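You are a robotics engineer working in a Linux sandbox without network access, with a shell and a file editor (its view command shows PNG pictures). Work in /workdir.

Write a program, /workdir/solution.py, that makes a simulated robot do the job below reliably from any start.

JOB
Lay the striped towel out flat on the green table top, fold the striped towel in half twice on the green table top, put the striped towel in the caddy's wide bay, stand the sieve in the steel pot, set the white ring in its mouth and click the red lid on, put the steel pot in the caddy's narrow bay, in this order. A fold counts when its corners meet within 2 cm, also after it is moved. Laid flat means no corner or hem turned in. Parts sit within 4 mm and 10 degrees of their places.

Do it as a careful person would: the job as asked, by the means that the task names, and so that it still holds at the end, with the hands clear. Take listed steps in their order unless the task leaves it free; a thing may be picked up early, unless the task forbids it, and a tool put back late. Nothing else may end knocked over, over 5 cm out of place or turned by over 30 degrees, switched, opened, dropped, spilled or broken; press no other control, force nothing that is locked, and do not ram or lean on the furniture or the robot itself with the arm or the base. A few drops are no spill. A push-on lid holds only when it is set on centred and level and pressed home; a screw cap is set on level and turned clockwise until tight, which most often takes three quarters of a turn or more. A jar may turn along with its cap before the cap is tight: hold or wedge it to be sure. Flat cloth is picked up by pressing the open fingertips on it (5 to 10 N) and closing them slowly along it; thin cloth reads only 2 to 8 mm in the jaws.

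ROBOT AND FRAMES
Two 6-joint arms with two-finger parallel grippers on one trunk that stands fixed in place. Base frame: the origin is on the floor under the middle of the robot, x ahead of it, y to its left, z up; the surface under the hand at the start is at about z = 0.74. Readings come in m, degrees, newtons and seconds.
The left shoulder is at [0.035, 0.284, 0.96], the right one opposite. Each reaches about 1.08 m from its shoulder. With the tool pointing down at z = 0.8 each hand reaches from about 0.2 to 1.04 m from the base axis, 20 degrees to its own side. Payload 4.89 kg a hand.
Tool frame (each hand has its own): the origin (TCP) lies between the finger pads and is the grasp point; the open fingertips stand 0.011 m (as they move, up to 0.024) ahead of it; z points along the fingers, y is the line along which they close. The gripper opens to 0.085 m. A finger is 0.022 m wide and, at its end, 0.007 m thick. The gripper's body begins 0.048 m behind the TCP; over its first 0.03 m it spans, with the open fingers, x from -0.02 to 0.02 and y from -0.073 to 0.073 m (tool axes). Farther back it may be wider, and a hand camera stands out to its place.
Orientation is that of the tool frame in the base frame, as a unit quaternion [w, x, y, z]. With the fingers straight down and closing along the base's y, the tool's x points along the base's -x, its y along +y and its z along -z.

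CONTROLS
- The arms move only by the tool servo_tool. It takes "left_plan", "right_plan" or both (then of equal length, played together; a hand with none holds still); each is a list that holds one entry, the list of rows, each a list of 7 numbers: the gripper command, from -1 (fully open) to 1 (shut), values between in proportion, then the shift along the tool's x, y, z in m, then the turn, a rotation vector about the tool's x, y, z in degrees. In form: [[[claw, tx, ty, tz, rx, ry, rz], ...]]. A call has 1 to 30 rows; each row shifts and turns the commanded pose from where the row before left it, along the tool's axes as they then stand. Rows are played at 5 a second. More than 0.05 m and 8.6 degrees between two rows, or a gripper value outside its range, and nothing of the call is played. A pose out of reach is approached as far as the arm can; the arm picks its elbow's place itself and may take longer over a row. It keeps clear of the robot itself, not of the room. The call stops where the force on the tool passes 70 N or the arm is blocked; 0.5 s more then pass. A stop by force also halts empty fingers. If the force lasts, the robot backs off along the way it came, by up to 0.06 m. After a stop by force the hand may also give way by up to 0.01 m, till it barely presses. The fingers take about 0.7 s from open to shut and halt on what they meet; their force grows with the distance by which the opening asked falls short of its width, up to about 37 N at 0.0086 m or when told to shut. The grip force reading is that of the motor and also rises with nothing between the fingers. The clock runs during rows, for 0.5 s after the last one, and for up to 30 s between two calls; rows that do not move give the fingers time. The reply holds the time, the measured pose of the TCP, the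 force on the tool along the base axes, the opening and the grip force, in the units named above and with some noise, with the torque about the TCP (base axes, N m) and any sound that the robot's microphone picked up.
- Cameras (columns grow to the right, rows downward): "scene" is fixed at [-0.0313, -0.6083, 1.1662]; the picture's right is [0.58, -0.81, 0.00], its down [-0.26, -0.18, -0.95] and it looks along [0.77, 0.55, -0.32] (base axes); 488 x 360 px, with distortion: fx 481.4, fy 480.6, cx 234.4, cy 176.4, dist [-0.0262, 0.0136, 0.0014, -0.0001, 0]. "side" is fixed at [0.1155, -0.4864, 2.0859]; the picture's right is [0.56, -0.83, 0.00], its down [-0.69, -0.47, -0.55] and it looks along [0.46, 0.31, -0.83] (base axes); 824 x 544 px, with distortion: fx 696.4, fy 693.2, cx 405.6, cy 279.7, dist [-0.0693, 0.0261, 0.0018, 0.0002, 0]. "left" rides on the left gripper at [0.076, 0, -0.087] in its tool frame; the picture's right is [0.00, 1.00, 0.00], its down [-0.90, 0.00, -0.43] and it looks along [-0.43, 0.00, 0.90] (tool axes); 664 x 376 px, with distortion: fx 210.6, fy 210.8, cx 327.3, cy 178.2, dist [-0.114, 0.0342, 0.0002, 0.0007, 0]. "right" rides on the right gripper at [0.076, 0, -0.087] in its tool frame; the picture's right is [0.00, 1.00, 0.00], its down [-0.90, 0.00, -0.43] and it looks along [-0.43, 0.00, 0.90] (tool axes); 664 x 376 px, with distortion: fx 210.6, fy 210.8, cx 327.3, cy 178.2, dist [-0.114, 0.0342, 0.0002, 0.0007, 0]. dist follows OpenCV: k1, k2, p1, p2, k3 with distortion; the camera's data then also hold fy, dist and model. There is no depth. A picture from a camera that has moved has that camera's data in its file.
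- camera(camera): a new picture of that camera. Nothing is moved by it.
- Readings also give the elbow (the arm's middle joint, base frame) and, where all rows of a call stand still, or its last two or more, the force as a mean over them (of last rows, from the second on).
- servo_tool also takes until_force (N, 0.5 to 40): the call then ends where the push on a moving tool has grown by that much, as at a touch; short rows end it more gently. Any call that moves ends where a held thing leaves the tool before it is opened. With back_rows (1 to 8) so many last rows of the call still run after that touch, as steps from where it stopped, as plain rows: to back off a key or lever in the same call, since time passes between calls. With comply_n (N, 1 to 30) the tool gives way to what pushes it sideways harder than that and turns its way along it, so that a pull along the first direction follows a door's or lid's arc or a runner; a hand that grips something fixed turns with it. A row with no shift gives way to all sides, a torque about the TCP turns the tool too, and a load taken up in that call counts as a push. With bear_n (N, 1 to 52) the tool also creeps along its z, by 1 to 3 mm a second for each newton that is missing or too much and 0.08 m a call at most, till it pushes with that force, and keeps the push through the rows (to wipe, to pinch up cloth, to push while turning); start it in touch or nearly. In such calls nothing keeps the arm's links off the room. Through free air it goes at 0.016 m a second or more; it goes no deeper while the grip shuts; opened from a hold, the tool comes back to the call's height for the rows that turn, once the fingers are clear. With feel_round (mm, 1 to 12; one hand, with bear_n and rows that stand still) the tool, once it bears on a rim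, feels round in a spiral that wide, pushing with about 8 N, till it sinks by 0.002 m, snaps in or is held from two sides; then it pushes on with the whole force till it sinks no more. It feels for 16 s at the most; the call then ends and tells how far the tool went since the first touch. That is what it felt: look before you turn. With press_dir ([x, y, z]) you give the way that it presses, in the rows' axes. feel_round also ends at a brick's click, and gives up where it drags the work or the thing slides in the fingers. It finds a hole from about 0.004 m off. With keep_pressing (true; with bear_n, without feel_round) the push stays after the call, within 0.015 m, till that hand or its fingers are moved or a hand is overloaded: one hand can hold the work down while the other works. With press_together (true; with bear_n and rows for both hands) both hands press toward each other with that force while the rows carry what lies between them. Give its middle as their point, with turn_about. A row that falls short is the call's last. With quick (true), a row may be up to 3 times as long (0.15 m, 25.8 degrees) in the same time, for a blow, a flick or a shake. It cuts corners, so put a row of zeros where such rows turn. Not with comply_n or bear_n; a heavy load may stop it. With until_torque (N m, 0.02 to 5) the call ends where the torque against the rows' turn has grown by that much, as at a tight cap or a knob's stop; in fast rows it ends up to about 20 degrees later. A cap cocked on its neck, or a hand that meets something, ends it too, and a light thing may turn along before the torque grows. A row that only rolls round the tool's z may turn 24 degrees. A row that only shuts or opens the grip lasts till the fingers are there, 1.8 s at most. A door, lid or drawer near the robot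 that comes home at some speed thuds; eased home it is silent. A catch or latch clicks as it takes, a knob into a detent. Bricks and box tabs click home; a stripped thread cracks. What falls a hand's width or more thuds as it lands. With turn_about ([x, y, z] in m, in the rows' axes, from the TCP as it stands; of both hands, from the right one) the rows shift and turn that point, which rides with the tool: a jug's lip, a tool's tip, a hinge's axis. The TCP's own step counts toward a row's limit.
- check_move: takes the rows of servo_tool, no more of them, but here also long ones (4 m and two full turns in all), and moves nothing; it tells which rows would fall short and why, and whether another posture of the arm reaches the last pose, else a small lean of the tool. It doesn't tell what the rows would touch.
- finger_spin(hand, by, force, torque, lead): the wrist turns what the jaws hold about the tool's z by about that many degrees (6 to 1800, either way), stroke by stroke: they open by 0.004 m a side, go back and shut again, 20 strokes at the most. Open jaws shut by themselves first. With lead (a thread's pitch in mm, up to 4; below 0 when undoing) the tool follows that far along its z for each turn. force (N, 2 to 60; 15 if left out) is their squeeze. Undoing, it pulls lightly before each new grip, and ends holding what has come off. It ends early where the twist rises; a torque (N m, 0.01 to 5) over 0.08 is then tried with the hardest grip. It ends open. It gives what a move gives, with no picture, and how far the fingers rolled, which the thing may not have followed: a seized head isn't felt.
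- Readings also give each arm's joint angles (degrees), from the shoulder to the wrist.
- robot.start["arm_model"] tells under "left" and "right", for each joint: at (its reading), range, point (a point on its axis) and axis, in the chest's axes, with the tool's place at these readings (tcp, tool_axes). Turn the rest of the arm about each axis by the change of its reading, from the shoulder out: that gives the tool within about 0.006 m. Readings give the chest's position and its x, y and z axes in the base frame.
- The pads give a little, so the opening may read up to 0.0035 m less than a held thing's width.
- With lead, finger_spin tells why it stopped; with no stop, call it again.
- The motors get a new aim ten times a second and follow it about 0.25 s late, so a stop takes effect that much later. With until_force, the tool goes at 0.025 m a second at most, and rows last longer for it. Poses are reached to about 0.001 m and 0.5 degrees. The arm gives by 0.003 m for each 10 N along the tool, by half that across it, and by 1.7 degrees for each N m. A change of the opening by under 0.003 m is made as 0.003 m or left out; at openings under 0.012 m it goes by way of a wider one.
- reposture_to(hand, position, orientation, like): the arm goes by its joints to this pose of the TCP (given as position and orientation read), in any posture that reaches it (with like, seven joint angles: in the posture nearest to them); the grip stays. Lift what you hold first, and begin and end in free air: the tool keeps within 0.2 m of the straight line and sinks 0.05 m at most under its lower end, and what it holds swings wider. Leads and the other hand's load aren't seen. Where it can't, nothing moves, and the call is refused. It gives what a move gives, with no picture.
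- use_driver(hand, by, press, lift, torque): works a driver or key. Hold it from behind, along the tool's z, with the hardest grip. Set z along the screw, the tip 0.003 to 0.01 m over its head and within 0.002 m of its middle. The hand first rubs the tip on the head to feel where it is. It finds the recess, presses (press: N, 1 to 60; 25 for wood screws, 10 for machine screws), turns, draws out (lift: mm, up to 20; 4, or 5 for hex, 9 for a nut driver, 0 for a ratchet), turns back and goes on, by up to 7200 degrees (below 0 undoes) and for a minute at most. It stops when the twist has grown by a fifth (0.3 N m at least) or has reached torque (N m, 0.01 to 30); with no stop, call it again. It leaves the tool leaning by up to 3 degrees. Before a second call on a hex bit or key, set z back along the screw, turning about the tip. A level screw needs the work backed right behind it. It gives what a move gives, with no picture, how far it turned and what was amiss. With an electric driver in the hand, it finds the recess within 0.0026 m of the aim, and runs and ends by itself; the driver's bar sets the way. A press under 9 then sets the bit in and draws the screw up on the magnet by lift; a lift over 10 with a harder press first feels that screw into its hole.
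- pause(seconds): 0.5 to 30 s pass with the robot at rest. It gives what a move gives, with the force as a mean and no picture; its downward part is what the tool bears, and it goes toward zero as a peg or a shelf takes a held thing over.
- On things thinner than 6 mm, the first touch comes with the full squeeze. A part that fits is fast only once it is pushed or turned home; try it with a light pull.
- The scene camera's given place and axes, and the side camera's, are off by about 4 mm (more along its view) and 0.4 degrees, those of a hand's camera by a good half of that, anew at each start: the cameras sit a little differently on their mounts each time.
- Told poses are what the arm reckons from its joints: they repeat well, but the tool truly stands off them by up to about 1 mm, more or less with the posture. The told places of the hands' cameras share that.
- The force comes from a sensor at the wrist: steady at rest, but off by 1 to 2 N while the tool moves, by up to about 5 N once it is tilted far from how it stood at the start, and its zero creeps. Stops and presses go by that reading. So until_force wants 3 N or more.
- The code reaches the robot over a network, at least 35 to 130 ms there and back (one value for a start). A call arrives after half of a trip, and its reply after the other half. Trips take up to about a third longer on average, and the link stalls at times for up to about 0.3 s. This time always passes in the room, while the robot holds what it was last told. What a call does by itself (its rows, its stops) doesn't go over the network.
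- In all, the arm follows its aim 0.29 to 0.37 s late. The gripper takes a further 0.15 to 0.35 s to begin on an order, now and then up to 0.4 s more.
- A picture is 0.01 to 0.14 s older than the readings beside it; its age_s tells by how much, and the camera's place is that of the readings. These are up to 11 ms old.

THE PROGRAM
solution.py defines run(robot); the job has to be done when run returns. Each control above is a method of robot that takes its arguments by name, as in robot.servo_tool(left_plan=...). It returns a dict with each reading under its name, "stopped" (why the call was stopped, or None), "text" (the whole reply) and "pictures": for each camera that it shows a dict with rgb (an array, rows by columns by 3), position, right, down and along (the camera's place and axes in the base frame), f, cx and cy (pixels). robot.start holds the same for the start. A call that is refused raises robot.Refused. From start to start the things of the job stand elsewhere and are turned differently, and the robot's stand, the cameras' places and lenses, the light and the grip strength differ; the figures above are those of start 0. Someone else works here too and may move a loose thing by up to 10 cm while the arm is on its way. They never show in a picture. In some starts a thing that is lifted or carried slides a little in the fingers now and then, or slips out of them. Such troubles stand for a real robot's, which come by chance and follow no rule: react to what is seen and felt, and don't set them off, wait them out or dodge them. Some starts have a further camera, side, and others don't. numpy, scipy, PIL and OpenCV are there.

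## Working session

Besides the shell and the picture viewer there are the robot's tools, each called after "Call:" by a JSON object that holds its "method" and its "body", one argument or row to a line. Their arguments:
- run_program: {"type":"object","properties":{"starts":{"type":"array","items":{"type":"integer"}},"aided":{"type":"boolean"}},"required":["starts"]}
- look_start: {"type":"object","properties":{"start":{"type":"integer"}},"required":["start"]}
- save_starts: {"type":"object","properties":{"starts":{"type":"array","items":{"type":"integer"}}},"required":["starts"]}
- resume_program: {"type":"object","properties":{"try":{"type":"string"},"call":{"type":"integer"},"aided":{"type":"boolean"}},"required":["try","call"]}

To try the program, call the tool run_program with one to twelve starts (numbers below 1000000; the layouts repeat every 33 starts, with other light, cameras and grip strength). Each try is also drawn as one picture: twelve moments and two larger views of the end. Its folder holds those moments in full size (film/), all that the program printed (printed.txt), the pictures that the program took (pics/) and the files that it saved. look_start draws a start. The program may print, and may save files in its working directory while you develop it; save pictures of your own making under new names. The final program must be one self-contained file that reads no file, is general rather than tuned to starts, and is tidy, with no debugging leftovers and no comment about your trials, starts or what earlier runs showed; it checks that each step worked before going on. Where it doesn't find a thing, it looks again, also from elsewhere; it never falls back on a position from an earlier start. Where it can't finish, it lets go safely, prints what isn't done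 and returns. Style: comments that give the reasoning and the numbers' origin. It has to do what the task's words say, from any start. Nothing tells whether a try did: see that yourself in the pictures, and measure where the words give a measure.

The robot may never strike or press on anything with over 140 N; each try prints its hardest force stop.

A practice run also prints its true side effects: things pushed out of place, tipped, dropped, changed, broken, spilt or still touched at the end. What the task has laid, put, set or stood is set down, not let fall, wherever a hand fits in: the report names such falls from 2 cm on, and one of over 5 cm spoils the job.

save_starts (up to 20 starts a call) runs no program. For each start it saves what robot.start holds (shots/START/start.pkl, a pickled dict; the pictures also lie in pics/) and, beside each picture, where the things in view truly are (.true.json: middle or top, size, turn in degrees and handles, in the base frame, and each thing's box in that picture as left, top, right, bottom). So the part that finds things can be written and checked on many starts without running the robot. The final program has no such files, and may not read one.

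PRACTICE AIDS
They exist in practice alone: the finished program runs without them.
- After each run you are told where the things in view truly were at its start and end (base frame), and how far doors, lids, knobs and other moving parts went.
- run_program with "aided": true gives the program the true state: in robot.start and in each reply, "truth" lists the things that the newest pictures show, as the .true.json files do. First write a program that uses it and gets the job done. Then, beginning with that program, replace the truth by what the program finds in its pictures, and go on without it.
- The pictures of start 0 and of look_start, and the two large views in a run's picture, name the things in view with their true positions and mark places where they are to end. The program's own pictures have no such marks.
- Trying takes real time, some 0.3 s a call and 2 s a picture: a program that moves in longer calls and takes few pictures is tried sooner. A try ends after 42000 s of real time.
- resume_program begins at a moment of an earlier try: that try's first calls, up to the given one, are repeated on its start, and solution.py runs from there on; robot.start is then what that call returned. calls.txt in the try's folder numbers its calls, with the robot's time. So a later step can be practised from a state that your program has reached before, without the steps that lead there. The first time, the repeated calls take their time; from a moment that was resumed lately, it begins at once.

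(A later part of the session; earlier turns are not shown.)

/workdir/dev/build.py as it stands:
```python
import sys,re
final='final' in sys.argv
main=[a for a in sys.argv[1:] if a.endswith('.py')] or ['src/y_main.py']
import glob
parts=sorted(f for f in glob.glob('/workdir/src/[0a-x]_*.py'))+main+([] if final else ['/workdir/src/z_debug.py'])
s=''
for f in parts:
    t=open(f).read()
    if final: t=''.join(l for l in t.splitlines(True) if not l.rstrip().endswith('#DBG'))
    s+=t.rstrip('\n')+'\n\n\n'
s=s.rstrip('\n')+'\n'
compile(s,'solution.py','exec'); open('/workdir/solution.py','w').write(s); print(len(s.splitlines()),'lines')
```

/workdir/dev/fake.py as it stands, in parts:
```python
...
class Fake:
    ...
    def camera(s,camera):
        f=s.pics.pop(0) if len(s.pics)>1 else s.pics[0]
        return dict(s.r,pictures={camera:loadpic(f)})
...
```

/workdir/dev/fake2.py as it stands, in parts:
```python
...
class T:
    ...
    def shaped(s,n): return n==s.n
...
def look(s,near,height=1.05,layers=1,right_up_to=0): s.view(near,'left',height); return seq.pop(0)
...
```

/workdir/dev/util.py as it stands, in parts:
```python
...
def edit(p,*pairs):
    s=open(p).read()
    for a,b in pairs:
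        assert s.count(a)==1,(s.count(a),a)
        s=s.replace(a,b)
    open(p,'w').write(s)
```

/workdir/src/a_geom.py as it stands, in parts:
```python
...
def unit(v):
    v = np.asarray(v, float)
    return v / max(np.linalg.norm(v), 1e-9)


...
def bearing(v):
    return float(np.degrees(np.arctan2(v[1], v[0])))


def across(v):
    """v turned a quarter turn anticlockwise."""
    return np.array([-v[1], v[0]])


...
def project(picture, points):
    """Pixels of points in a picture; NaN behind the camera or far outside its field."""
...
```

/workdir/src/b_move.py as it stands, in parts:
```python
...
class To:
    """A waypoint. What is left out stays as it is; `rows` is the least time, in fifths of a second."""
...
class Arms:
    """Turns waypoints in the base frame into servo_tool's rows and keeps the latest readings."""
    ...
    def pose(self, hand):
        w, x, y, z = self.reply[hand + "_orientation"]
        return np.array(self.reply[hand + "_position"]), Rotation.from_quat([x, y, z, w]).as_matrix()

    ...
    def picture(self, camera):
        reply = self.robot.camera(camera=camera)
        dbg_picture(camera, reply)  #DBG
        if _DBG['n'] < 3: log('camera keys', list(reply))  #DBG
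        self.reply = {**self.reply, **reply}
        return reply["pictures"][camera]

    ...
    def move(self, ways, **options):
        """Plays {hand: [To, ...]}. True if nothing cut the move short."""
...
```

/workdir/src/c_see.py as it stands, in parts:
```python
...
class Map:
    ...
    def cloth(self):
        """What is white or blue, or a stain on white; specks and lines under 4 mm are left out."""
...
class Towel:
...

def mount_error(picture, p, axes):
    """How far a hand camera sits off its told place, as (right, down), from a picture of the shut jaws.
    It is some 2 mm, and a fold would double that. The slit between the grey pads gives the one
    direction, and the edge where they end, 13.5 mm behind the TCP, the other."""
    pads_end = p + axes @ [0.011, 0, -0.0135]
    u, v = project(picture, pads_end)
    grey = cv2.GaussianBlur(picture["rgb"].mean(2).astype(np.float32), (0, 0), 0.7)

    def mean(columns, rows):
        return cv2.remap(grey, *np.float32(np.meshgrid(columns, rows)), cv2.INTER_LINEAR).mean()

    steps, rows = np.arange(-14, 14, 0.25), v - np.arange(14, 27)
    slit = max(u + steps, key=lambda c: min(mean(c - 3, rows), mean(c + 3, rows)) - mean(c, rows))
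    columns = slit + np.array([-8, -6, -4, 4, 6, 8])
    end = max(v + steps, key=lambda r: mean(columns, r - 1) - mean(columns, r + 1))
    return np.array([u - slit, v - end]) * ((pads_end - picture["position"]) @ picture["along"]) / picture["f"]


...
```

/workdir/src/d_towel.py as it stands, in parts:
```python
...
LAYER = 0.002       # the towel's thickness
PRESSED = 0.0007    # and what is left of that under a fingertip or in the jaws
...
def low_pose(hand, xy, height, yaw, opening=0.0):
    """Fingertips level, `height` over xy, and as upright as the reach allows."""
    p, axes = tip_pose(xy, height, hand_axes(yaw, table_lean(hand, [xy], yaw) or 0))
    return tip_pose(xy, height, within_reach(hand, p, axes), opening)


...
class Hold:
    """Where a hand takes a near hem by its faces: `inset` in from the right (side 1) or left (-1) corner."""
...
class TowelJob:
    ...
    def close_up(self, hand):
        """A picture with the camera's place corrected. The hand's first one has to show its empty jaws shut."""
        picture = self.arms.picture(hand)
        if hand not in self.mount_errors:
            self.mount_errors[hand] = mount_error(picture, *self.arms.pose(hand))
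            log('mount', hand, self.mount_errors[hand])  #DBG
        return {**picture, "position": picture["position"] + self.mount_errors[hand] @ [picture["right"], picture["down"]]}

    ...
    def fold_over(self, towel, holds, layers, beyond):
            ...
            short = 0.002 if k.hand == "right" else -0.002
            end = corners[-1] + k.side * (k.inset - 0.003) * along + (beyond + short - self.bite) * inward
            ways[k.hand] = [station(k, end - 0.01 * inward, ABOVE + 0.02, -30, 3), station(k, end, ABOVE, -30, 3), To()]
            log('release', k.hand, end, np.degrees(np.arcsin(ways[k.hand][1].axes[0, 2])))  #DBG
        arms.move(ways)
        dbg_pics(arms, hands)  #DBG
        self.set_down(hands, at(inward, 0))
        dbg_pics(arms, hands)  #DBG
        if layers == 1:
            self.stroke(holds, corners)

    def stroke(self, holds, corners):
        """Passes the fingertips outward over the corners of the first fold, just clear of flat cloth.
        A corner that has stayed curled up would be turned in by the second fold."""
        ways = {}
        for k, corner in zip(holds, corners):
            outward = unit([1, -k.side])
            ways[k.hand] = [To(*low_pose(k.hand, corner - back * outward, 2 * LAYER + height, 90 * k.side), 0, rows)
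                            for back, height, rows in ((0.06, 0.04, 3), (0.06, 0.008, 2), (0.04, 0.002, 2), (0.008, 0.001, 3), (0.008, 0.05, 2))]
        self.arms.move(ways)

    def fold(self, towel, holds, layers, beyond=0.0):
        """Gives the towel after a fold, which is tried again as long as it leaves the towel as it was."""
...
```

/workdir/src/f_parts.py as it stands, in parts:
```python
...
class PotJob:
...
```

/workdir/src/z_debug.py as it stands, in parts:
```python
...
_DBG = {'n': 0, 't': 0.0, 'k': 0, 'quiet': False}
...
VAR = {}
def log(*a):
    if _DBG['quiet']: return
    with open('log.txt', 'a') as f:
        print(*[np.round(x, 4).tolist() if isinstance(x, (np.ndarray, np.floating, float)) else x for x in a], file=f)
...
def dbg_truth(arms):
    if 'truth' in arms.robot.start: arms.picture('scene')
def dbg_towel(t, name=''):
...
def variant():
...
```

```bash
cd /workdir; cat dev/calib2.py; grep -n "camera keys" runs/027_start16/log.txt | head -2; cat runs/027_start16/pics/002_left.json; python3 - <<'E'
import pickle,glob,numpy as np
from scipy.spatial.transform import Rotation
np.set_printoptions(precision=4,suppress=True)
o={'left':[],'right':[]}
for f in sorted(glob.glob('shots/*/start.pkl')):
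    s=pickle.load(open(f,'rb'))
    for h in o:
        w,x,y,z=s[h+'_orientation']; R=Rotation.from_quat([x,y,z,w]).as_matrix(); p=np.array(s[h+'_position']); c=s['pictures'][h]
        o[h].append(R.T@(c['position']-p))
for h in o: print(h,np.mean(o[h],0),np.std(o[h],0))
print(s['left_position'],s['left_orientation'],s['pictures']['left']['position'],s['pictures']['left'].keys())
E
```

```text
import sys,glob,re,os,cv2,numpy as np
sys.path.insert(0,'dev'); from util import *
g=load_src('a_geom.py','b_move.py','c_see.py','z_debug.py'); g['log']=lambda *a:None
def pose(p):
    y=p['right']; z=0.9026*p['along']-0.4305*p['down']; x=np.cross(y,z); A=np.array([x,y,z]).T
    return p['position']-A@[0.076,0,-0.087],A
def score(p):
    P,A=pose(p); u,v=g['project'](p,P+A@[0.011,0,-0.0135])
    grey=cv2.GaussianBlur(p['rgb'].mean(2).astype(np.float32),(0,0),0.7)
    mean=lambda c,r:cv2.remap(grey,*np.float32(np.meshgrid(c,r)),cv2.INTER_LINEAR).mean()
    st=np.arange(-14,14,0.25); rows=v-np.arange(14,27)
    s=np.array([min(mean(c-3,rows),mean(c+3,rows))-mean(c,rows) for c in u+st]); i=s.argmax()
    return round(float(s[i]),1), round(float(s[np.abs(st-st[i])>3].max()),1)
for run in sys.argv[1].split(','):
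  for d in sorted(glob.glob(f'runs/{run}_start*'),key=lambda d:int(d.split('start')[-1])):
    pics=sorted(glob.glob(f'{d}/pics/*.png'),key=lambda f:int(os.path.basename(f).split('_')[0])); pics=[p for p in pics if not os.path.basename(p).startswith('000')]
    k=0; prev=None
    for l in open(f'{d}/log.txt'):
        if re.match(r'\[\d+\] cam (\w+)',l): k+=1
        if l.startswith('edge'):
            out=[]
            for f in pics[k-2:k]:
                p=loadpic(f); out+=[np.round(1000*g['mount_error'](p,*pose(p)),1).tolist(),score(p)]
            print(d[5:],*out); break
5:camera keys ['stopped', 'text', 'taken', 'truth', 'pictures']
{"position": [0.7357, 0.1971, 1.1369], "right": [0.0012, 1.0, 0.0014], "down": [0.9039, -0.0016, 0.4276], "along": [0.4276, 0.0007, -0.9039], "f": 210.6, "cx": 327.3, "cy": 178.2, "fy": 210.8, "dist": [-0.114, 0.0342, 0.0002, 0.0007, 0], "model": "radial", "age_s": 0.048}left [ 0.0757  0.     -0.0872] [0.0004 0.0004 0.0002]
right [ 0.0756 -0.0001 -0.0859] [0.0008 0.0007 0.0002]
[0.5437, 0.1373, 1.0491] [0.0, 0.0, 1.0, -0.001] [0.4685 0.1376 1.1363] dict_keys(['position', 'right', 'down', 'along', 'f', 'cx', 'cy', 'fy', 'dist', 'model', 'age_s', 'rgb'])
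```

```bash
cd /workdir; python3 - <<'E'
import sys,glob,re,os,json,ast,numpy as np
np.set_printoptions(precision=4,suppress=True,linewidth=200)
res={}
for d in sorted(glob.glob('runs/027_start*')):
    pics=sorted(glob.glob(f'{d}/pics/*.json'),key=lambda f:int(os.path.basename(f).split('_')[0])); pics=[p for p in pics if not os.path.basename(p).startswith('000') and 'true' not in p]
    k=0; tcp={}; kind=''
    for l in open(f'{d}/log.txt'):
        if ' t=' in l:
            tcp={m[1]:np.array(ast.literal_eval(m[2])) for m in re.finditer(r'\| (\w) (\[.*?\])',l)}; kind='quick' if 'quick' in l else 'slow'
        m=re.match(r'\[\d+\] cam (\w+)',l)
        if m:
            c=json.load(open(pics[k])); k+=1
            if m[1][0] in tcp:
                y=np.array(c['right']); z=0.9026*np.array(c['along'])-0.4305*np.array(c['down']); A=np.array([np.cross(y,z),y,z]).T
                res.setdefault((m[1],kind),[]).append(A.T@(np.array(c['position'])-tcp[m[1][0]]))
for k,v in res.items(): print(k,len(v),np.median(v,0),np.std(v,0))
E
```

```text
('left', 'quick') 218 [ 0.0756  0.0001 -0.0872] [0.0005 0.0004 0.0003]
('right', 'quick') 305 [ 0.0759 -0.0003 -0.086 ] [0.0007 0.0008 0.0003]
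('left', 'slow') 169 [ 0.0758  0.0001 -0.0872] [0.0004 0.0004 0.0004]
('right', 'slow') 172 [ 0.0758  0.0003 -0.0863] [0.0007 0.0009 0.0008]
```

```bash
cd /workdir; python3 - <<'E'
import sys,glob,re,os,json,ast,numpy as np
np.set_printoptions(precision=1,suppress=True,linewidth=200)
for d in sorted(glob.glob('runs/027_start*')):
    res={}
    pics=sorted(glob.glob(f'{d}/pics/*.json'),key=lambda f:int(os.path.basename(f).split('_')[0])); pics=[p for p in pics if not os.path.basename(p).startswith('000') and 'true' not in p]
    k=0; tcp={}; kind=''
    for l in open(f'{d}/log.txt'):
        if ' t=' in l:
            tcp={m[1]:np.array(ast.literal_eval(m[2])) for m in re.finditer(r'\| (\w) (\[.*?\])',l)}
        m=re.match(r'\[\d+\] cam (\w+)',l)
        if m:
            c=json.load(open(pics[k])); k+=1
            if m[1][0] in tcp:
                y=np.array(c['right']); z=0.9026*np.array(c['along'])-0.4305*np.array(c['down']); A=np.array([np.cross(y,z),y,z]).T
                res.setdefault((m[1]),[]).append(A.T@(np.array(c['position'])-tcp[m[1][0]])*1000)
    print(d[5:],*[f'{k} {np.median(v,0)} {np.std(v,0)}' for k,v in res.items()])
    if d.endswith('283'): print(np.array(res['right']))
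E
```

```text
027_start16 left [ 75.8   0.1 -87.1] [0.5 0.5 0.5] right [ 76.4  -0.5 -85.9] [0.7 0.9 0.6]
027_start22 left [ 75.4   0.4 -87.2] [0.4 0.4 0.3] right [ 76.3  -0.6 -86.2] [0.6 0.6 0.5]
027_start264 left [ 75.5  -0.  -87.2] [0.3 0.3 0.4] right [ 76.    0.5 -86.4] [0.5 0.7 0.7]
027_start267 left [ 76.2  -0.5 -87.3] [0.6 0.5 0.3] right [ 75.2   0.5 -85.9] [0.6 0.8 0.3]
027_start268 left [ 76.    0.1 -87.1] [0.4 0.4 0.3] right [ 75.8  -0.6 -86. ] [0.5 0.7 0.3]
027_start271 left [ 75.5  -0.2 -87.2] [0.5 0.3 0.3] right [ 76.2   0.6 -86.2] [0.6 0.6 0.5]
027_start273 left [ 75.8   0.  -87.2] [0.4 0.4 0.5] right [ 75.4  -0.5 -86. ] [0.6 0.8 0.2]
027_start275 left [ 76.    0.3 -87.2] [0.4 0.4 0.3] right [ 75.1  -0.6 -85.9] [0.7 0.7 0.3]
027_start277 left [ 75.3   0.3 -87.2] [0.4 0.4 0.5] right [ 75.6   1.  -86. ] [0.6 0.5 1.3]
027_start282 left [ 75.5  -0.2 -87.2] [0.4 0.3 0.3] right [ 75.9   1.1 -85.9] [1.  0.9 0.6]
027_start283 left [ 75.8  -0.1 -87.2] [0.3 0.3 0.2] right [ 75.3  -0.5 -86.3] [0.5 0.6 0.3]
[[ 74.6  -0.5 -85.9]
 [ 76.2  -0.7 -86.6]
 [ 76.4   0.6 -86.2]
 [ 76.3   0.7 -86.1]
 [ 76.1  -1.  -85.7]
 [ 76.1   0.7 -85.9]
 [ 75.9   0.6 -85.9]
 [ 76.1  -1.1 -86.8]
 [ 75.8  -1.1 -86.4]
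 [ 76.2  -0.7 -86.4]
 [ 74.9  -0.2 -86.9]
 [ 75.8   0.9 -86.4]
 [ 75.5  -0.4 -86. ]
 [ 75.3  -0.2 -85.8]
 [ 75.4  -0.1 -85.8]
 [ 75.5   0.6 -86.1]
 [ 75.6   0.4 -86.2]
 [ 75.   -0.7 -86.3]
 [ 75.3  -0.5 -86.1]
 [ 75.   -0.3 -86.5]
 [ 75.6   0.8 -86. ]
 [ 76.1  -1.3 -86.1]
 [ 76.3  -0.9 -86.2]
 [ 75.4  -0.9 -86.4]
 [ 75.6  -0.7 -86.7]
 [ 75.3  -0.7 -86.3]
 [ 74.9  -1.  -86.2]
 [ 74.9  -0.6 -86.5]
 [ 75.   -0.2 -86.8]
 [ 74.6  -0.6 -86.1]
 [ 74.8  -0.8 -86.6]
 [ 74.9  -0.5 -86.5]
 [ 75.   -0.3 -86.5]
 [ 74.7  -0.3 -86.7]
 [ 75.1  -0.5 -86.5]
 [ 74.8  -0.6 -86.2]
 [ 75.2  -0.1 -86.2]
 [ 75.1  -0.  -86.3]]
027_start285 left [ 75.7   0.2 -87.2] [0.3 0.3 0.3] right [ 76.3  -0.1 -86.2] [0.6 0.7 0.5]
```

```bash
cd /workdir; python3 - <<'E'
import sys; sys.path.insert(0,'dev'); from util import edit
edit('src/b_move.py',("""        if _DBG['n'] < 3: log('camera keys', list(reply))  #DBG
        self.reply = {**self.reply, **reply}
""",""))
edit('src/c_see.py',("def mount_error(picture, p, axes):","def mount_error(picture):"),
("""    direction, and the edge where they end, 13.5 mm behind the TCP, the other.\"\"\"
    pads_end = p + axes @ [0.011, 0, -0.0135]
    u, v = project(picture, pads_end)
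""","""    direction, and the edge where they end the other.\"\"\"
    # That edge is at (0.011, 0, -0.0135) in the tool frame, which is this far down and along from the camera.
    down, along = 0.027, 0.0943
    u, v = project(picture, picture["position"] + down * picture["down"] + along * picture["along"])
"""),
("""np.array([u - slit, v - end]) * ((pads_end - picture["position"]) @ picture["along"]) / picture["f"]""","""np.array([u - slit, v - end]) * along / picture["f"]"""))
edit('src/d_towel.py',("mount_error(picture, *self.arms.pose(hand))","mount_error(picture)"),
('''        if layers == 1:
            self.stroke(holds, corners)

    def stroke(self, holds, corners):
        """Passes the fingertips outward over the corners of the first fold, just clear of flat cloth.
        A corner that has stayed curled up would be turned in by the second fold."""
        ways = {}
        for k, corner in zip(holds, corners):
            outward = unit([1, -k.side])
            ways[k.hand] = [To(*low_pose(k.hand, corner - back * outward, 2 * LAYER + height, 90 * k.side), 0, rows)
                            for back, height, rows in ((0.06, 0.04, 3), (0.06, 0.008, 2), (0.04, 0.002, 2), (0.008, 0.001, 3), (0.008, 0.05, 2))]
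        self.arms.move(ways)
''','''        self.smooth(holds, corners, inward, 2 * layers)

    def smooth(self, holds, corners, inward, layers):
        """Lays over a corner that has stayed curled up, and presses it flat. The fingertips pass
        outward 5 mm clear of flat cloth, which the pads would drag, and only then come down."""
        def stations(*steps):
            return {k.hand: [To(*low_pose(k.hand, corner - back * unit(inward - k.side * across(inward)), height,
                                          bearing(inward) + 90 * k.side), 0, rows) for back, height, rows in steps]
                    for k, corner in zip(holds, corners)}

        clear, pressed = layers * LAYER + 0.005, layers * PRESSED - 0.001
        self.arms.move(stations((0.055, 0.045, 3), (0.055, clear + 0.005, 2), (0.04, clear, 2), (0.018, clear, 2)))
        dbg_truth(self.arms)  #DBG
        self.arms.move(stations((0.016, pressed, 2), (0.016, pressed, 2)), bear_n=5)
        dbg_truth(self.arms)  #DBG
        self.arms.move(stations((0.016, clear, 1), (0.016, 0.06, 1)))
'''))
edit('src/z_debug.py',("arms.picture('scene')","arms.picture('left')"))
E
cat > dev/r1.py <<'E'
def run(robot):
    VAR.update(variant())
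    arms = Arms(robot)
    pot = PotJob(arms)
    towel = TowelJob(arms, pot.find_caddy)
    towel.front, towel.right, towel.left = VAR['survey']
    t = towel.look(np.array([towel.front + 0.22, 0.19]), 1.13, 2)
    log('TURNED')
    t = towel.fold(t, [Hold("left", 1, VAR['inset'])], 2, beyond=0.002)
    log('FOLD2', t.shaped(4))
E
python3 dev/build.py dev/r1.py
python3 - <<'E'
import json
v=[{'survey':[.6055,-.108,.468],'inset':i} for i in (0.06,0.04)]+[{'survey':[.605,-.12,.47],'inset':i} for i in (0.06,0.04)]
json.dump(v,open('/tmp/var.json','w')); open('/tmp/ctr','w').write('0')
E
cat dev/fake2.py | head -60
```

```text
1854 lines
# dry run with a made-up towel: checks reach, wrist, arm-to-arm clearance
import sys; sys.path.insert(0,'dev')
import kin; import fake; from fake import *
g={}; exec(compile(open('/workdir/solution.py').read(),'/workdir/solution.py','exec'),g); fake.g=g
dx,dy=float(sys.argv[1]),float(sys.argv[2])
def caps(h,p,A):
    w=p-0.242*A[:,2]; al=g['at'](g['heading'](g['arm_heading'](h,w)),0); ax=g['at'](g['across'](al[:2]),0); inw=ax*(-1 if h=='left' else 1)
    w1=w-0.1*g['unit'](np.cross(A[:,2],ax)); B=g['ARM_BASE'][h]; f=w1-0.127*inw; v=f-B; r,z=v@al,v[2]; L=min(np.hypot(r,z),0.8169)
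    a=np.arctan2(z,r)+np.arccos((0.425**2+L*L-0.392**2)/(2*0.425*L)); E=B+0.425*(np.cos(a)*al+np.sin(a)*g['UP'])
    flex=180-np.degrees(np.arccos((0.425**2+0.392**2-L*L)/(2*0.425*0.392)))
    if flex>155: print('ELBOW',h,p,flex)
    return {'upper':(B+0.138*inw,E+0.138*inw,0.06),'elbow':(E,E+0.15*inw,0.06),'fore':(E,f,0.045),'w1':(f,w1,0.045),'w2':(w1,w,0.045),'hand':(w,p-0.06*A[:,2],0.045),
      'link':(p+A@(0,.06,-.07),p+A@(0,-.06,-.07),0.02),'cam':(p+A@(0.076,0.02,-.1),p+A@(0.076,-0.02,-.1),0.025)}
def clearance(st):
    a,b=caps('left',*st['left']),caps('right',*st['right']); t=np.linspace(0,1,12)[:,None]
    return min((np.linalg.norm((x[0]+t*(x[1]-x[0]))[:,None]-(y[0]+t*(y[1]-y[0])),axis=-1).min()-x[2]-y[2],k,l) for k,x in a.items() for l,y in b.items())
old=g['Arms'].rows
def rows(s,ways,quick):
    st=dict(s.aim); out=old(s,ways,quick); worst=(9,)
    for i in range(len(next(iter(out.values())))):
        for h in out:
            r=out[h][i]; p,A=st[h]; st[h]=p+A@r[1:4],A@Rotation.from_rotvec(r[4:],degrees=True).as_matrix()
        worst=min(worst,clearance(st))
        for h in out:
            j=kin.joints(h,*st[h])
            if j is None or j[3]>270.5 or j[1]>108 or j[2]>160 or not 15<j[4]<165: print('JOINT',s.reply['time_s'],h,st[h][0],j)
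    if worst[0]<0.07: print('CLOSE',s.reply['time_s'],round(worst[0],3),worst[1:],{h:st[h][0] for h in st})
    return out
g['Arms'].rows=rows
class T:
    found=True; whole=True
    def __init__(s,x0,x1,y0,y1,n,end=1):
        s.f=np.array([[x0,y0],[x0,y1],[x1,y1],[x1,y0]])+[dx,dy]; s.n=n; s.end=end; s.centre=s.f.mean(0); s.rim=s.f; s.area=.1
        s.mask=np.zeros((9,9),bool); s.mask[2:7,2:7]=1
        class V: xy=s.centre+np.zeros((9,9,2))
        s.view=V
    def frame(s): return s.f
    def shaped(s,n): return n==s.n
    def open_end(s): return np.array([s.end,0.1])
    def corners(s): return []
    def tips(s): return []
Y=0.17-dy
one=[T(.635,.77,-.035,.375,2),T(.616,1.028,Y-.068,Y+.068,2),T(.635,.84,Y-.068,Y+.068,4),T(.635,.84,Y-.068,Y+.068,4,-1)]
one[-1].open_end=lambda:np.array([-1,0.])
seq=[T(.635,.91,-.035,.375,1)]+one+[T(.635,.91,-.035,.375,1)]*2+one
J=g['TowelJob']
def survey(s):
    s.front,s.right,s.left=0.604+dx,-0.1+dy,0.47+dy; s.middle=np.array([0.774+dx,0.165+dy]); return T(.635,.91,-.035,.375,1)
def look(s,near,height=1.05,layers=1,right_up_to=0): s.view(near,'left',height); return seq.pop(0)
J.survey,J.look=survey,look
g['Towel']=lambda v:T(.8,1.01,-.28,-.14,4); g['dbg_towel']=lambda t:0; g['Map']=lambda *a:0
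g['corner_near']=lambda pic,guess,*a: guess+0.002; g['edge_near']=lambda p,f,y:f
class C:
    narrow_side=np.array([0,-1.]); wide_bay=np.array([0.905+dx,-0.213+dy]); picture=0; centre=wide_bay-[0,.037]; found=whole=True
    def __init__(s,p): pass
    def holds(s,p): return True
g['Caddy']=C; g['variant']=lambda:{'redo':1}
g['PotJob'].assemble=g['PotJob'].stow=lambda s:0
g['PotJob'].find_caddy=lambda s:(s.look_down(C.centre-[.1,0],1.12,0,0.085),C(0))[1]
g['LEAST_GRIP']={1:0,2:0,4:0}
```

Call:
{"method": "resume_program", "body": {
  "try": "027_start264",
  "call": 103,
  "aided": true
}}

```text
start 264: the program ran to its end; ended at 207 s after 25 calls; force stops 0; side effects: none; picture: runs/028_start264/film.png
truly, at the start (base frame, m): striped towel middle [0.906, 0.158, 0.758], its own corners [[0.771, 0.143, 0.773], [0.868, 0.166, 0.741], [1.013, 0.236, 0.741], [0.919, 0.059, 0.741]], 25% lying open; green table top top [0.875, 0.15, 0.74], turned -90.0 degrees; caddy's wide bay top [0.905, -0.213, 0.745], turned -90.0 degrees; steel pot middle [0.669, -0.248, 0.768], turned -95.0 degrees; brass sieve middle [0.625, -0.123, 0.764], turned 88.0 degrees; splash ring middle [0.701, -0.12, 0.747], turned -79.0 degrees; washer lid middle [0.679, -0.325, 0.75], turned 166.0 degrees; caddy's narrow bay top [0.905, -0.34, 0.745], turned -90.0 degrees
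truly, at the end (base frame, m): striped towel middle [0.771, 0.161, 0.744], its own corners [[0.879, 0.103, 0.749], [0.877, 0.109, 0.747], [0.877, 0.108, 0.742], [0.878, 0.111, 0.741]], 27% lying open; green table top top [0.875, 0.15, 0.74], turned -90.0 degrees; caddy's wide bay top [0.905, -0.213, 0.745], turned -90.0 degrees; steel pot middle [0.669, -0.248, 0.768], turned -95.0 degrees; brass sieve middle [0.625, -0.123, 0.764], turned 88.0 degrees; splash ring middle [0.701, -0.12, 0.747], turned -79.0 degrees; washer lid middle [0.679, -0.325, 0.75], turned 166.0 degrees; caddy's narrow bay top [0.905, -0.34, 0.745], turned -90.0 degrees; wooden caddy middle [0.905, -0.25, 0.756], turned -90.0 degrees; folded yellow t-shirt middle [0.808, 0.548, 0.77], turned -89.0 degrees; folded yellow t-shirt middle [0.803, 0.552, 0.75], turned -91.0 degrees
truly, parts that move: door lever turns from 0 (shut) to 40 (open) degrees: -0 at the start, -0 to -0 on the way, -0 at the end
```

Call:
{"method": "resume_program", "body": {
  "try": "027_start264",
  "call": 103,
  "aided": true
}}

```text
start 264: the program ran to its end; ended at 208 s after 25 calls; force stops 0; side effects: none; picture: runs/029_start264/film.png
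truly, at the start (base frame, m): striped towel middle [0.906, 0.158, 0.758], its own corners [[0.771, 0.143, 0.773], [0.868, 0.166, 0.741], [1.013, 0.236, 0.741], [0.919, 0.059, 0.741]], 25% lying open; green table top top [0.875, 0.15, 0.74], turned -90.0 degrees; caddy's wide bay top [0.905, -0.213, 0.745], turned -90.0 degrees; steel pot middle [0.669, -0.248, 0.768], turned -95.0 degrees; brass sieve middle [0.625, -0.123, 0.764], turned 88.0 degrees; splash ring middle [0.701, -0.12, 0.747], turned -79.0 degrees; washer lid middle [0.679, -0.325, 0.75], turned 166.0 degrees; caddy's narrow bay top [0.905, -0.34, 0.745], turned -90.0 degrees
truly, at the end (base frame, m): striped towel middle [0.755, 0.165, 0.744], its own corners [[0.865, 0.115, 0.75], [0.865, 0.12, 0.747], [0.866, 0.119, 0.742], [0.866, 0.122, 0.741]], 27% lying open; green table top top [0.875, 0.15, 0.74], turned -90.0 degrees; caddy's wide bay top [0.905, -0.213, 0.745], turned -90.0 degrees; steel pot middle [0.669, -0.248, 0.768], turned -95.0 degrees; brass sieve middle [0.625, -0.123, 0.764], turned 88.0 degrees; splash ring middle [0.701, -0.12, 0.747], turned -79.0 degrees; washer lid middle [0.679, -0.325, 0.75], turned 166.0 degrees; caddy's narrow bay top [0.905, -0.34, 0.745], turned -90.0 degrees; wooden caddy middle [0.905, -0.25, 0.756], turned -90.0 degrees; folded yellow t-shirt middle [0.808, 0.548, 0.77], turned -89.0 degrees; folded yellow t-shirt middle [0.803, 0.552, 0.75], turned -91.0 degrees
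```

```bash
cd /workdir; for d in $(ls -d runs/028* runs/029* 2>/dev/null); do echo == $d; grep -E "TRUE|release|FOLD2|^\{|shape|bear" $d/log.txt | cut -c1-200; done
```

```text
== runs/028_start264
{'survey': [0.6055, -0.108, 0.468], 'inset': 0.06}
   TRUE [[0.638, 0.089, 0.742], [0.637, 0.094, 0.748], [1.048, 0.145, 0.742], [1.049, 0.148, 0.741]] open 0.51 top 0.751 d01,23,03,12,02,13 [8, 3, 415, 414, 414, 416]
   TRUE [[0.638, 0.089, 0.742], [0.637, 0.094, 0.748], [1.048, 0.145, 0.742], [1.049, 0.148, 0.741]] open 0.51 top 0.751 d01,23,03,12,02,13 [8, 3, 415, 414, 414, 416]
[6] t=180.9 +2.0 7 rows {'bear_n': 5} | l [0.6254, 0.1546, 0.7664] e=[-0.5, -0.2, 2.3] F=[1.5, -0.1, 5.8] w=0.0
   TRUE [[0.593, 0.083, 0.741], [0.593, 0.088, 0.747], [1.004, 0.14, 0.743], [1.005, 0.143, 0.741]] open 0.51 top 0.752 d01,23,03,12,02,13 [8, 4, 416, 414, 415, 416]
   TRUE [[0.591, 0.083, 0.743], [0.591, 0.087, 0.746], [1.003, 0.14, 0.743], [1.004, 0.143, 0.741]] open 0.51 top 0.751 d01,23,03,12,02,13 [5, 4, 417, 415, 416, 417]
   TRUE [[0.814, 0.12, 0.806], [0.817, 0.131, 0.8], [0.862, 0.12, 0.742], [0.863, 0.124, 0.741]] open 0.27 top 0.816 d01,23,03,12,02,13 [13, 4, 81, 74, 80, 75]
release left [0.8417, 0.1749] -19.7824
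   TRUE [[0.853, 0.116, 0.773], [0.851, 0.146, 0.744], [0.863, 0.12, 0.742], [0.864, 0.124, 0.741]] open 0.26 top 0.773 d01,23,03,12,02,13 [42, 4, 35, 29, 33, 26]
   TRUE [[0.862, 0.118, 0.757], [0.86, 0.13, 0.744], [0.863, 0.12, 0.742], [0.864, 0.124, 0.741]] open 0.27 top 0.76 d01,23,03,12,02,13 [18, 4, 17, 11, 15, 8]
   TRUE [[0.878, 0.104, 0.759], [0.874, 0.117, 0.744], [0.875, 0.108, 0.742], [0.876, 0.112, 0.741]] open 0.27 top 0.759 d01,23,03,12,02,13 [20, 4, 20, 9, 18, 6]
[21] t=203.5 +1.6 4 rows {'bear_n': 5} | l [0.8522, 0.1303, 0.7688] e=[-0.2, 0.0, 3.3] F=[-1.0, 0.9, 10.2] w=0.0
   TRUE [[0.877, 0.103, 0.755], [0.877, 0.11, 0.749], [0.878, 0.108, 0.742], [0.878, 0.111, 0.741]] open 0.27 top 0.756 d01,23,03,12,02,13 [9, 3, 16, 7, 14, 8]
   TRUE [[0.879, 0.103, 0.749], [0.877, 0.109, 0.747], [0.877, 0.108, 0.742], [0.878, 0.111, 0.741]] open 0.27 top 0.756 d01,23,03,12,02,13 [7, 3, 11, 5, 9, 6]
shape? 2 [0.1399, 0.143, 0.2079, 0.2093] 0.0052 0.0038
shape? 4 [0.1399, 0.143, 0.2079, 0.2093] 0.0052 0.0038
FOLD2 True
== runs/029_start264
{'survey': [0.6055, -0.108, 0.468], 'inset': 0.04}
   TRUE [[0.638, 0.089, 0.742], [0.637, 0.094, 0.748], [1.048, 0.145, 0.742], [1.049, 0.148, 0.741]] open 0.51 top 0.751 d01,23,03,12,02,13 [8, 3, 415, 414, 414, 416]
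   TRUE [[0.638, 0.089, 0.742], [0.637, 0.094, 0.748], [1.048, 0.145, 0.742], [1.049, 0.148, 0.741]] open 0.51 top 0.751 d01,23,03,12,02,13 [8, 3, 415, 414, 414, 416]
[6] t=180.9 +2.1 7 rows {'bear_n': 5} | l [0.6231, 0.1542, 0.7663] e=[-0.4, 0.1, 2.2] F=[1.8, -0.1, 5.7] w=0.0
   TRUE [[0.589, 0.083, 0.741], [0.589, 0.088, 0.748], [1.0, 0.139, 0.743], [1.001, 0.142, 0.741]] open 0.51 top 0.752 d01,23,03,12,02,13 [9, 4, 416, 414, 415, 416]
   TRUE [[0.588, 0.084, 0.738], [0.589, 0.087, 0.745], [1.0, 0.139, 0.743], [1.001, 0.142, 0.741]] open 0.51 top 0.751 d01,23,03,12,02,13 [8, 4, 417, 414, 416, 416]
   TRUE [[0.794, 0.113, 0.817], [0.794, 0.116, 0.812], [0.863, 0.119, 0.742], [0.864, 0.122, 0.741]] open 0.26 top 0.817 d01,23,03,12,02,13 [6, 3, 104, 98, 102, 100]
release left [0.8459, 0.1534] -17.8055
   TRUE [[0.853, 0.116, 0.773], [0.853, 0.119, 0.767], [0.864, 0.119, 0.742], [0.865, 0.122, 0.741]] open 0.26 top 0.773 d01,23,03,12,02,13 [7, 3, 35, 27, 33, 29]
   TRUE [[0.863, 0.116, 0.751], [0.864, 0.12, 0.748], [0.864, 0.119, 0.742], [0.865, 0.122, 0.741]] open 0.26 top 0.757 d01,23,03,12,02,13 [5, 3, 12, 6, 10, 7]
   TRUE [[0.864, 0.116, 0.749], [0.864, 0.12, 0.747], [0.864, 0.119, 0.742], [0.865, 0.122, 0.741]] open 0.27 top 0.757 d01,23,03,12,02,13 [4, 3, 10, 5, 8, 6]
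[21] t=203.8 +1.5 4 rows {'bear_n': 5} | l [0.8533, 0.1285, 0.7694] e=[-0.4, -0.1, 3.9] F=[-0.4, 0.3, 4.8] w=0.0
   TRUE [[0.866, 0.115, 0.744], [0.866, 0.119, 0.743], [0.866, 0.119, 0.741], [0.867, 0.122, 0.741]] open 0.27 top 0.757 d01,23,03,12,02,13 [4, 3, 8, 2, 5, 4]
   TRUE [[0.865, 0.115, 0.75], [0.865, 0.12, 0.747], [0.866, 0.119, 0.742], [0.866, 0.122, 0.741]] open 0.27 top 0.758 d01,23,03,12,02,13 [6, 3, 11, 5, 9, 6]
shape? 2 [0.1402, 0.1404, 0.2056, 0.2121] 0.0037 0.0038
shape? 4 [0.1402, 0.1404, 0.2056, 0.2121] 0.0037 0.0038
FOLD2 True
```

```bash
cd /workdir; python3 - <<'E'
import json
v=[{'survey':[.605,-.12,.47],'inset':0.04}]+[{'survey':[.6535,-.12,.474],'inset':i} for i in (0.04,0.06)]
json.dump(v,open('/tmp/var.json','w')); open('/tmp/ctr','w').write('0')
E
sed -n 88,92p runs/027_start16/calls.txt; sed -n 81,85p runs/027_start283/calls.txt
```

```text
88 167.4 s servo_tool
89 167.5 s camera
90 168.8 s servo_tool
91 168.9 s camera
92 171.2 s servo_tool
81 143.8 s servo_tool
82 143.8 s camera
83 145.1 s servo_tool
84 145.2 s camera
85 147.4 s servo_tool
```

Call:
{"method": "resume_program", "body": {
  "try": "027_start16",
  "call": 90,
  "aided": true
}}

```text
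start 16: the program ran to its end; ended at 206 s after 27 calls; force stops 0; side effects: none; picture: runs/030_start16/film.png
truly, at the start (base frame, m): striped towel middle [0.852, 0.172, 0.762], its own corners [[0.741, 0.129, 0.749], [0.813, 0.181, 0.741], [0.977, 0.252, 0.741], [0.858, 0.241, 0.741]], 20% lying open; green table top top [0.875, 0.15, 0.74], turned -90.0 degrees; caddy's wide bay top [0.905, -0.213, 0.745], turned -90.0 degrees; steel pot middle [0.709, -0.12, 0.768], turned 140.0 degrees; brass sieve middle [0.723, -0.205, 0.764], turned 48.0 degrees; splash ring middle [0.659, -0.348, 0.747], turned 145.0 degrees; washer lid middle [0.644, -0.24, 0.75], turned -13.0 degrees; caddy's narrow bay top [0.905, -0.34, 0.745], turned -90.0 degrees
truly, at the end (base frame, m): striped towel middle [0.752, 0.166, 0.744], its own corners [[0.862, 0.12, 0.747], [0.863, 0.124, 0.744], [0.863, 0.124, 0.742], [0.862, 0.122, 0.741]], 26% lying open; green table top top [0.875, 0.15, 0.74], turned -90.0 degrees; caddy's wide bay top [0.905, -0.213, 0.745], turned -90.0 degrees; steel pot middle [0.658, -0.145, 0.768], turned 140.0 degrees; brass sieve middle [0.723, -0.205, 0.764], turned 48.0 degrees; splash ring middle [0.659, -0.348, 0.747], turned 145.0 degrees; washer lid middle [0.644, -0.24, 0.75], turned -13.0 degrees; caddy's narrow bay top [0.905, -0.34, 0.745], turned -90.0 degrees; wooden caddy middle [0.905, -0.25, 0.756], turned -90.0 degrees; folded yellow t-shirt middle [0.808, 0.548, 0.77], turned -89.0 degrees; folded yellow t-shirt middle [0.803, 0.552, 0.75], turned -91.0 degrees
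```

Call:
{"method": "resume_program", "body": {
  "try": "027_start283",
  "call": 83,
  "aided": true
}}

```text
start 283: the program ran to its end; ended at 182 s after 29 calls; force stops 0; side effects: none; picture: runs/031_start283/film.png
truly, at the start (base frame, m): striped towel middle [0.912, 0.129, 0.76], its own corners [[0.805, 0.078, 0.76], [0.864, 0.156, 0.741], [1.026, 0.213, 0.741], [0.962, 0.033, 0.741]], 23% lying open; caddy's wide bay top [0.955, -0.213, 0.745], turned -90.0 degrees; steel pot middle [0.73, -0.153, 0.768], turned 56.0 degrees; brass sieve middle [0.706, -0.264, 0.764], turned -107.0 degrees; splash ring middle [0.771, -0.26, 0.747], turned 179.0 degrees; washer lid middle [0.735, -0.356, 0.75], turned -16.0 degrees; caddy's narrow bay top [0.955, -0.34, 0.745], turned -90.0 degrees; wooden caddy middle [0.955, -0.25, 0.756], turned -90.0 degrees
truly, at the end (base frame, m): striped towel middle [0.804, 0.168, 0.744], its own corners [[0.91, 0.124, 0.741], [0.908, 0.125, 0.743], [0.917, 0.114, 0.741], [0.907, 0.111, 0.759]], 28% lying open; green table top top [0.925, 0.15, 0.74], turned -90.0 degrees; caddy's wide bay top [0.955, -0.213, 0.745], turned -90.0 degrees; steel pot middle [0.73, -0.153, 0.768], turned 56.0 degrees; brass sieve middle [0.706, -0.264, 0.764], turned -107.0 degrees; splash ring middle [0.771, -0.26, 0.747], turned 179.0 degrees; washer lid middle [0.735, -0.356, 0.75], turned -16.0 degrees; caddy's narrow bay top [0.955, -0.34, 0.745], turned -90.0 degrees; folded yellow t-shirt middle [0.858, 0.548, 0.77], turned -89.0 degrees; folded yellow t-shirt middle [0.853, 0.552, 0.75], turned -91.0 degrees; wooden caddy middle [0.955, -0.25, 0.756], turned -90.0 degrees
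```

Call:
{"method": "resume_program", "body": {
  "try": "027_start283",
  "call": 83,
  "aided": true
}}

```text
start 283: the program ran to its end; ended at 182 s after 29 calls; force stops 0; side effects: none; picture: runs/032_start283/film.png
truly, at the start (base frame, m): striped towel middle [0.912, 0.129, 0.76], its own corners [[0.805, 0.078, 0.76], [0.864, 0.156, 0.741], [1.026, 0.213, 0.741], [0.962, 0.033, 0.741]], 23% lying open; caddy's wide bay top [0.955, -0.213, 0.745], turned -90.0 degrees; steel pot middle [0.73, -0.153, 0.768], turned 56.0 degrees; brass sieve middle [0.706, -0.264, 0.764], turned -107.0 degrees; splash ring middle [0.771, -0.26, 0.747], turned 179.0 degrees; washer lid middle [0.735, -0.356, 0.75], turned -16.0 degrees; caddy's narrow bay top [0.955, -0.34, 0.745], turned -90.0 degrees; wooden caddy middle [0.955, -0.25, 0.756], turned -90.0 degrees
truly, at the end (base frame, m): striped towel middle [0.805, 0.174, 0.744], its own corners [[0.91, 0.126, 0.741], [0.907, 0.127, 0.743], [0.917, 0.116, 0.742], [0.907, 0.115, 0.759]], 28% lying open; green table top top [0.925, 0.15, 0.74], turned -90.0 degrees; caddy's wide bay top [0.955, -0.213, 0.745], turned -90.0 degrees; steel pot middle [0.73, -0.153, 0.768], turned 56.0 degrees; brass sieve middle [0.706, -0.264, 0.764], turned -107.0 degrees; splash ring middle [0.771, -0.26, 0.747], turned 179.0 degrees; washer lid middle [0.735, -0.356, 0.75], turned -16.0 degrees; caddy's narrow bay top [0.955, -0.34, 0.745], turned -90.0 degrees; folded yellow t-shirt middle [0.858, 0.548, 0.77], turned -89.0 degrees; folded yellow t-shirt middle [0.853, 0.552, 0.75], turned -91.0 degrees; wooden caddy middle [0.955, -0.25, 0.756], turned -90.0 degrees
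```

```bash
cd /workdir; for d in $(ls -d runs/03[0-2]* 2>/dev/null); do echo == $d; grep -E "TRUE|release|FOLD2|^\{|shape|bear" $d/log.txt | cut -c1-200 | tail -n +4; done
```

```text
== runs/030_start16
   TRUE [[0.636, 0.091, 0.741], [0.637, 0.092, 0.745], [1.047, 0.152, 0.743], [1.046, 0.15, 0.741]] open 0.52 top 0.75 d01,23,03,12,02,13 [4, 3, 414, 414, 416, 413]
[8] t=177.8 +2.2 7 rows {'bear_n': 5} | l [0.6241, 0.1566, 0.7655] e=[0.8, 0.1, 1.4] F=[1.2, 0.5, 4.5] w=0.0
   TRUE [[0.59, 0.086, 0.74], [0.592, 0.087, 0.744], [1.003, 0.145, 0.743], [1.002, 0.143, 0.741]] open 0.51 top 0.749 d01,23,03,12,02,13 [5, 3, 416, 415, 417, 414]
   TRUE [[0.59, 0.085, 0.741], [0.592, 0.089, 0.752], [1.003, 0.145, 0.743], [1.002, 0.143, 0.741]] open 0.51 top 0.752 d01,23,03,12,02,13 [12, 3, 416, 415, 417, 414]
   TRUE [[0.801, 0.117, 0.814], [0.807, 0.126, 0.804], [0.861, 0.125, 0.743], [0.86, 0.122, 0.741]] open 0.26 top 0.816 d01,23,03,12,02,13 [15, 4, 94, 81, 93, 82]
release left [0.8409, 0.1565] -18.7851
   TRUE [[0.851, 0.119, 0.773], [0.856, 0.124, 0.763], [0.861, 0.125, 0.744], [0.861, 0.122, 0.741]] open 0.26 top 0.783 d01,23,03,12,02,13 [12, 4, 34, 20, 31, 23]
   TRUE [[0.861, 0.121, 0.747], [0.862, 0.125, 0.744], [0.861, 0.125, 0.742], [0.86, 0.122, 0.741]] open 0.26 top 0.761 d01,23,03,12,02,13 [5, 3, 6, 2, 6, 5]
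   TRUE [[0.861, 0.121, 0.747], [0.862, 0.125, 0.744], [0.861, 0.125, 0.742], [0.86, 0.122, 0.741]] open 0.26 top 0.761 d01,23,03,12,02,13 [5, 3, 6, 2, 6, 5]
[23] t=201.8 +1.7 4 rows {'bear_n': 5} | l [0.8482, 0.1308, 0.7679] e=[-0.6, -0.9, 2.4] F=[-1.5, 1.2, 8.8] w=0.0
   TRUE [[0.863, 0.12, 0.744], [0.864, 0.124, 0.743], [0.863, 0.124, 0.742], [0.862, 0.121, 0.741]] open 0.26 top 0.76 d01,23,03,12,02,13 [4, 3, 3, 1, 4, 4]
   TRUE [[0.862, 0.12, 0.747], [0.863, 0.124, 0.744], [0.863, 0.124, 0.742], [0.862, 0.122, 0.741]] open 0.26 top 0.76 d01,23,03,12,02,13 [5, 2, 6, 2, 6, 4]
shape? 2 [0.1414, 0.1426, 0.2093, 0.2171] 0.0054 0.0071
shape? 4 [0.1414, 0.1426, 0.2093, 0.2171] 0.0054 0.0071
FOLD2 False
== runs/031_start283
   TRUE [[1.095, 0.153, 0.743], [1.092, 0.154, 0.745], [0.683, 0.095, 0.747], [0.683, 0.095, 0.741]] open 0.52 top 0.748 d01,23,03,12,02,13 [4, 6, 416, 413, 416, 413]
   TRUE [[1.095, 0.153, 0.743], [1.092, 0.154, 0.745], [0.683, 0.095, 0.747], [0.683, 0.095, 0.741]] open 0.52 top 0.748 d01,23,03,12,02,13 [4, 6, 416, 413, 416, 413]
[10] t=156.4 +2.1 7 rows {'bear_n': 5} | l [0.6722, 0.1617, 0.7656] e=[0.2, 1.5, 1.5] F=[1.1, 0.6, 4.9] w=0.0
   TRUE [[1.052, 0.147, 0.743], [1.049, 0.148, 0.745], [0.64, 0.088, 0.743], [0.644, 0.093, 0.73]] open 0.52 top 0.748 d01,23,03,12,02,13 [4, 14, 412, 413, 416, 409]
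   TRUE [[1.052, 0.147, 0.743], [1.049, 0.148, 0.745], [0.639, 0.089, 0.747], [0.642, 0.093, 0.731]] open 0.52 top 0.748 d01,23,03,12,02,13 [4, 17, 414, 414, 417, 411]
   TRUE [[0.908, 0.124, 0.743], [0.905, 0.125, 0.745], [0.846, 0.118, 0.812], [0.828, 0.124, 0.817]] open 0.26 top 0.817 d01,23,03,12,02,13 [4, 20, 109, 90, 93, 105]
release left [0.8866, 0.1575] -8.905
   TRUE [[0.909, 0.124, 0.742], [0.906, 0.125, 0.744], [0.898, 0.12, 0.769], [0.879, 0.123, 0.774]] open 0.26 top 0.775 d01,23,03,12,02,13 [4, 20, 44, 27, 29, 40]
   TRUE [[0.909, 0.124, 0.741], [0.906, 0.125, 0.743], [0.909, 0.123, 0.744], [0.897, 0.124, 0.762]] open 0.27 top 0.762 d01,23,03,12,02,13 [4, 22, 24, 4, 3, 21]
   TRUE [[0.909, 0.124, 0.741], [0.906, 0.125, 0.743], [0.909, 0.123, 0.744], [0.903, 0.122, 0.759]] open 0.27 top 0.759 d01,23,03,12,02,13 [4, 16, 19, 4, 3, 17]
[25] t=178.8 +1.5 4 rows {'bear_n': 5} | l [0.8941, 0.1321, 0.7681] e=[-0.3, -0.6, 2.6] F=[-2.2, 1.2, 11.2] w=0.0
   TRUE [[0.91, 0.124, 0.741], [0.908, 0.125, 0.742], [0.91, 0.122, 0.743], [0.907, 0.122, 0.752]] open 0.27 top 0.755 d01,23,03,12,02,13 [2, 9, 12, 4, 3, 10]
   TRUE [[0.91, 0.124, 0.741], [0.908, 0.125, 0.743], [0.917, 0.114, 0.741], [0.907, 0.111, 0.759]] open 0.28 top 0.759 d01,23,03,12,02,13 [3, 21, 22, 14, 12, 21]
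shape? 2 [0.14, 0.153, 0.2092, 0.2102] 0.0147 0.0032
shape? 4 [0.14, 0.153, 0.2092, 0.2102] 0.0147 0.0032
FOLD2 False
== runs/032_start283
   TRUE [[1.095, 0.153, 0.743], [1.092, 0.154, 0.745], [0.683, 0.095, 0.747], [0.683, 0.095, 0.741]] open 0.52 top 0.748 d01,23,03,12,02,13 [4, 6, 416, 413, 416, 413]
   TRUE [[1.095, 0.153, 0.743], [1.092, 0.154, 0.745], [0.683, 0.095, 0.747], [0.683, 0.095, 0.741]] open 0.52 top 0.748 d01,23,03,12,02,13 [4, 6, 416, 413, 416, 413]
[10] t=156.3 +2.0 7 rows {'bear_n': 5} | l [0.6753, 0.1621, 0.7657] e=[0.4, 1.3, 1.6] F=[1.6, 0.5, 3.8] w=0.0
   TRUE [[1.057, 0.149, 0.743], [1.054, 0.15, 0.745], [0.644, 0.089, 0.744], [0.647, 0.09, 0.734]] open 0.52 top 0.748 d01,23,03,12,02,13 [4, 10, 414, 415, 417, 412]
   TRUE [[1.056, 0.149, 0.743], [1.053, 0.15, 0.745], [0.642, 0.09, 0.743], [0.647, 0.092, 0.731]] open 0.52 top 0.748 d01,23,03,12,02,13 [4, 13, 413, 415, 418, 410]
   TRUE [[0.909, 0.127, 0.743], [0.906, 0.128, 0.745], [0.857, 0.123, 0.808], [0.83, 0.121, 0.812]] open 0.26 top 0.817 d01,23,03,12,02,13 [4, 27, 105, 80, 83, 102]
release left [0.8853, 0.1803] -10.8845
   TRUE [[0.909, 0.126, 0.742], [0.906, 0.127, 0.744], [0.903, 0.125, 0.763], [0.879, 0.124, 0.771]] open 0.26 top 0.774 d01,23,03,12,02,13 [4, 25, 42, 19, 22, 38]
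   TRUE [[0.909, 0.126, 0.741], [0.906, 0.127, 0.743], [0.909, 0.125, 0.744], [0.897, 0.126, 0.76]] open 0.26 top 0.76 d01,23,03,12,02,13 [4, 20, 22, 4, 3, 19]
   TRUE [[0.909, 0.126, 0.741], [0.906, 0.127, 0.743], [0.909, 0.125, 0.745], [0.902, 0.123, 0.756]] open 0.26 top 0.756 d01,23,03,12,02,13 [4, 13, 17, 4, 4, 14]
[25] t=178.7 +1.5 4 rows {'bear_n': 5} | l [0.8952, 0.1359, 0.7682] e=[-0.8, 0.2, 2.7] F=[-2.0, 1.0, 10.4] w=0.0
   TRUE [[0.91, 0.126, 0.741], [0.907, 0.127, 0.742], [0.91, 0.125, 0.743], [0.906, 0.123, 0.748]] open 0.26 top 0.756 d01,23,03,12,02,13 [3, 7, 9, 4, 2, 7]
   TRUE [[0.91, 0.126, 0.741], [0.907, 0.127, 0.743], [0.917, 0.116, 0.742], [0.907, 0.115, 0.759]] open 0.28 top 0.759 d01,23,03,12,02,13 [4, 20, 21, 15, 12, 20]
shape? 2 [0.1403, 0.1514, 0.2095, 0.2105] 0.0109 0.0044
shape? 4 [0.1403, 0.1514, 0.2095, 0.2105] 0.0109 0.0044
FOLD2 False
```

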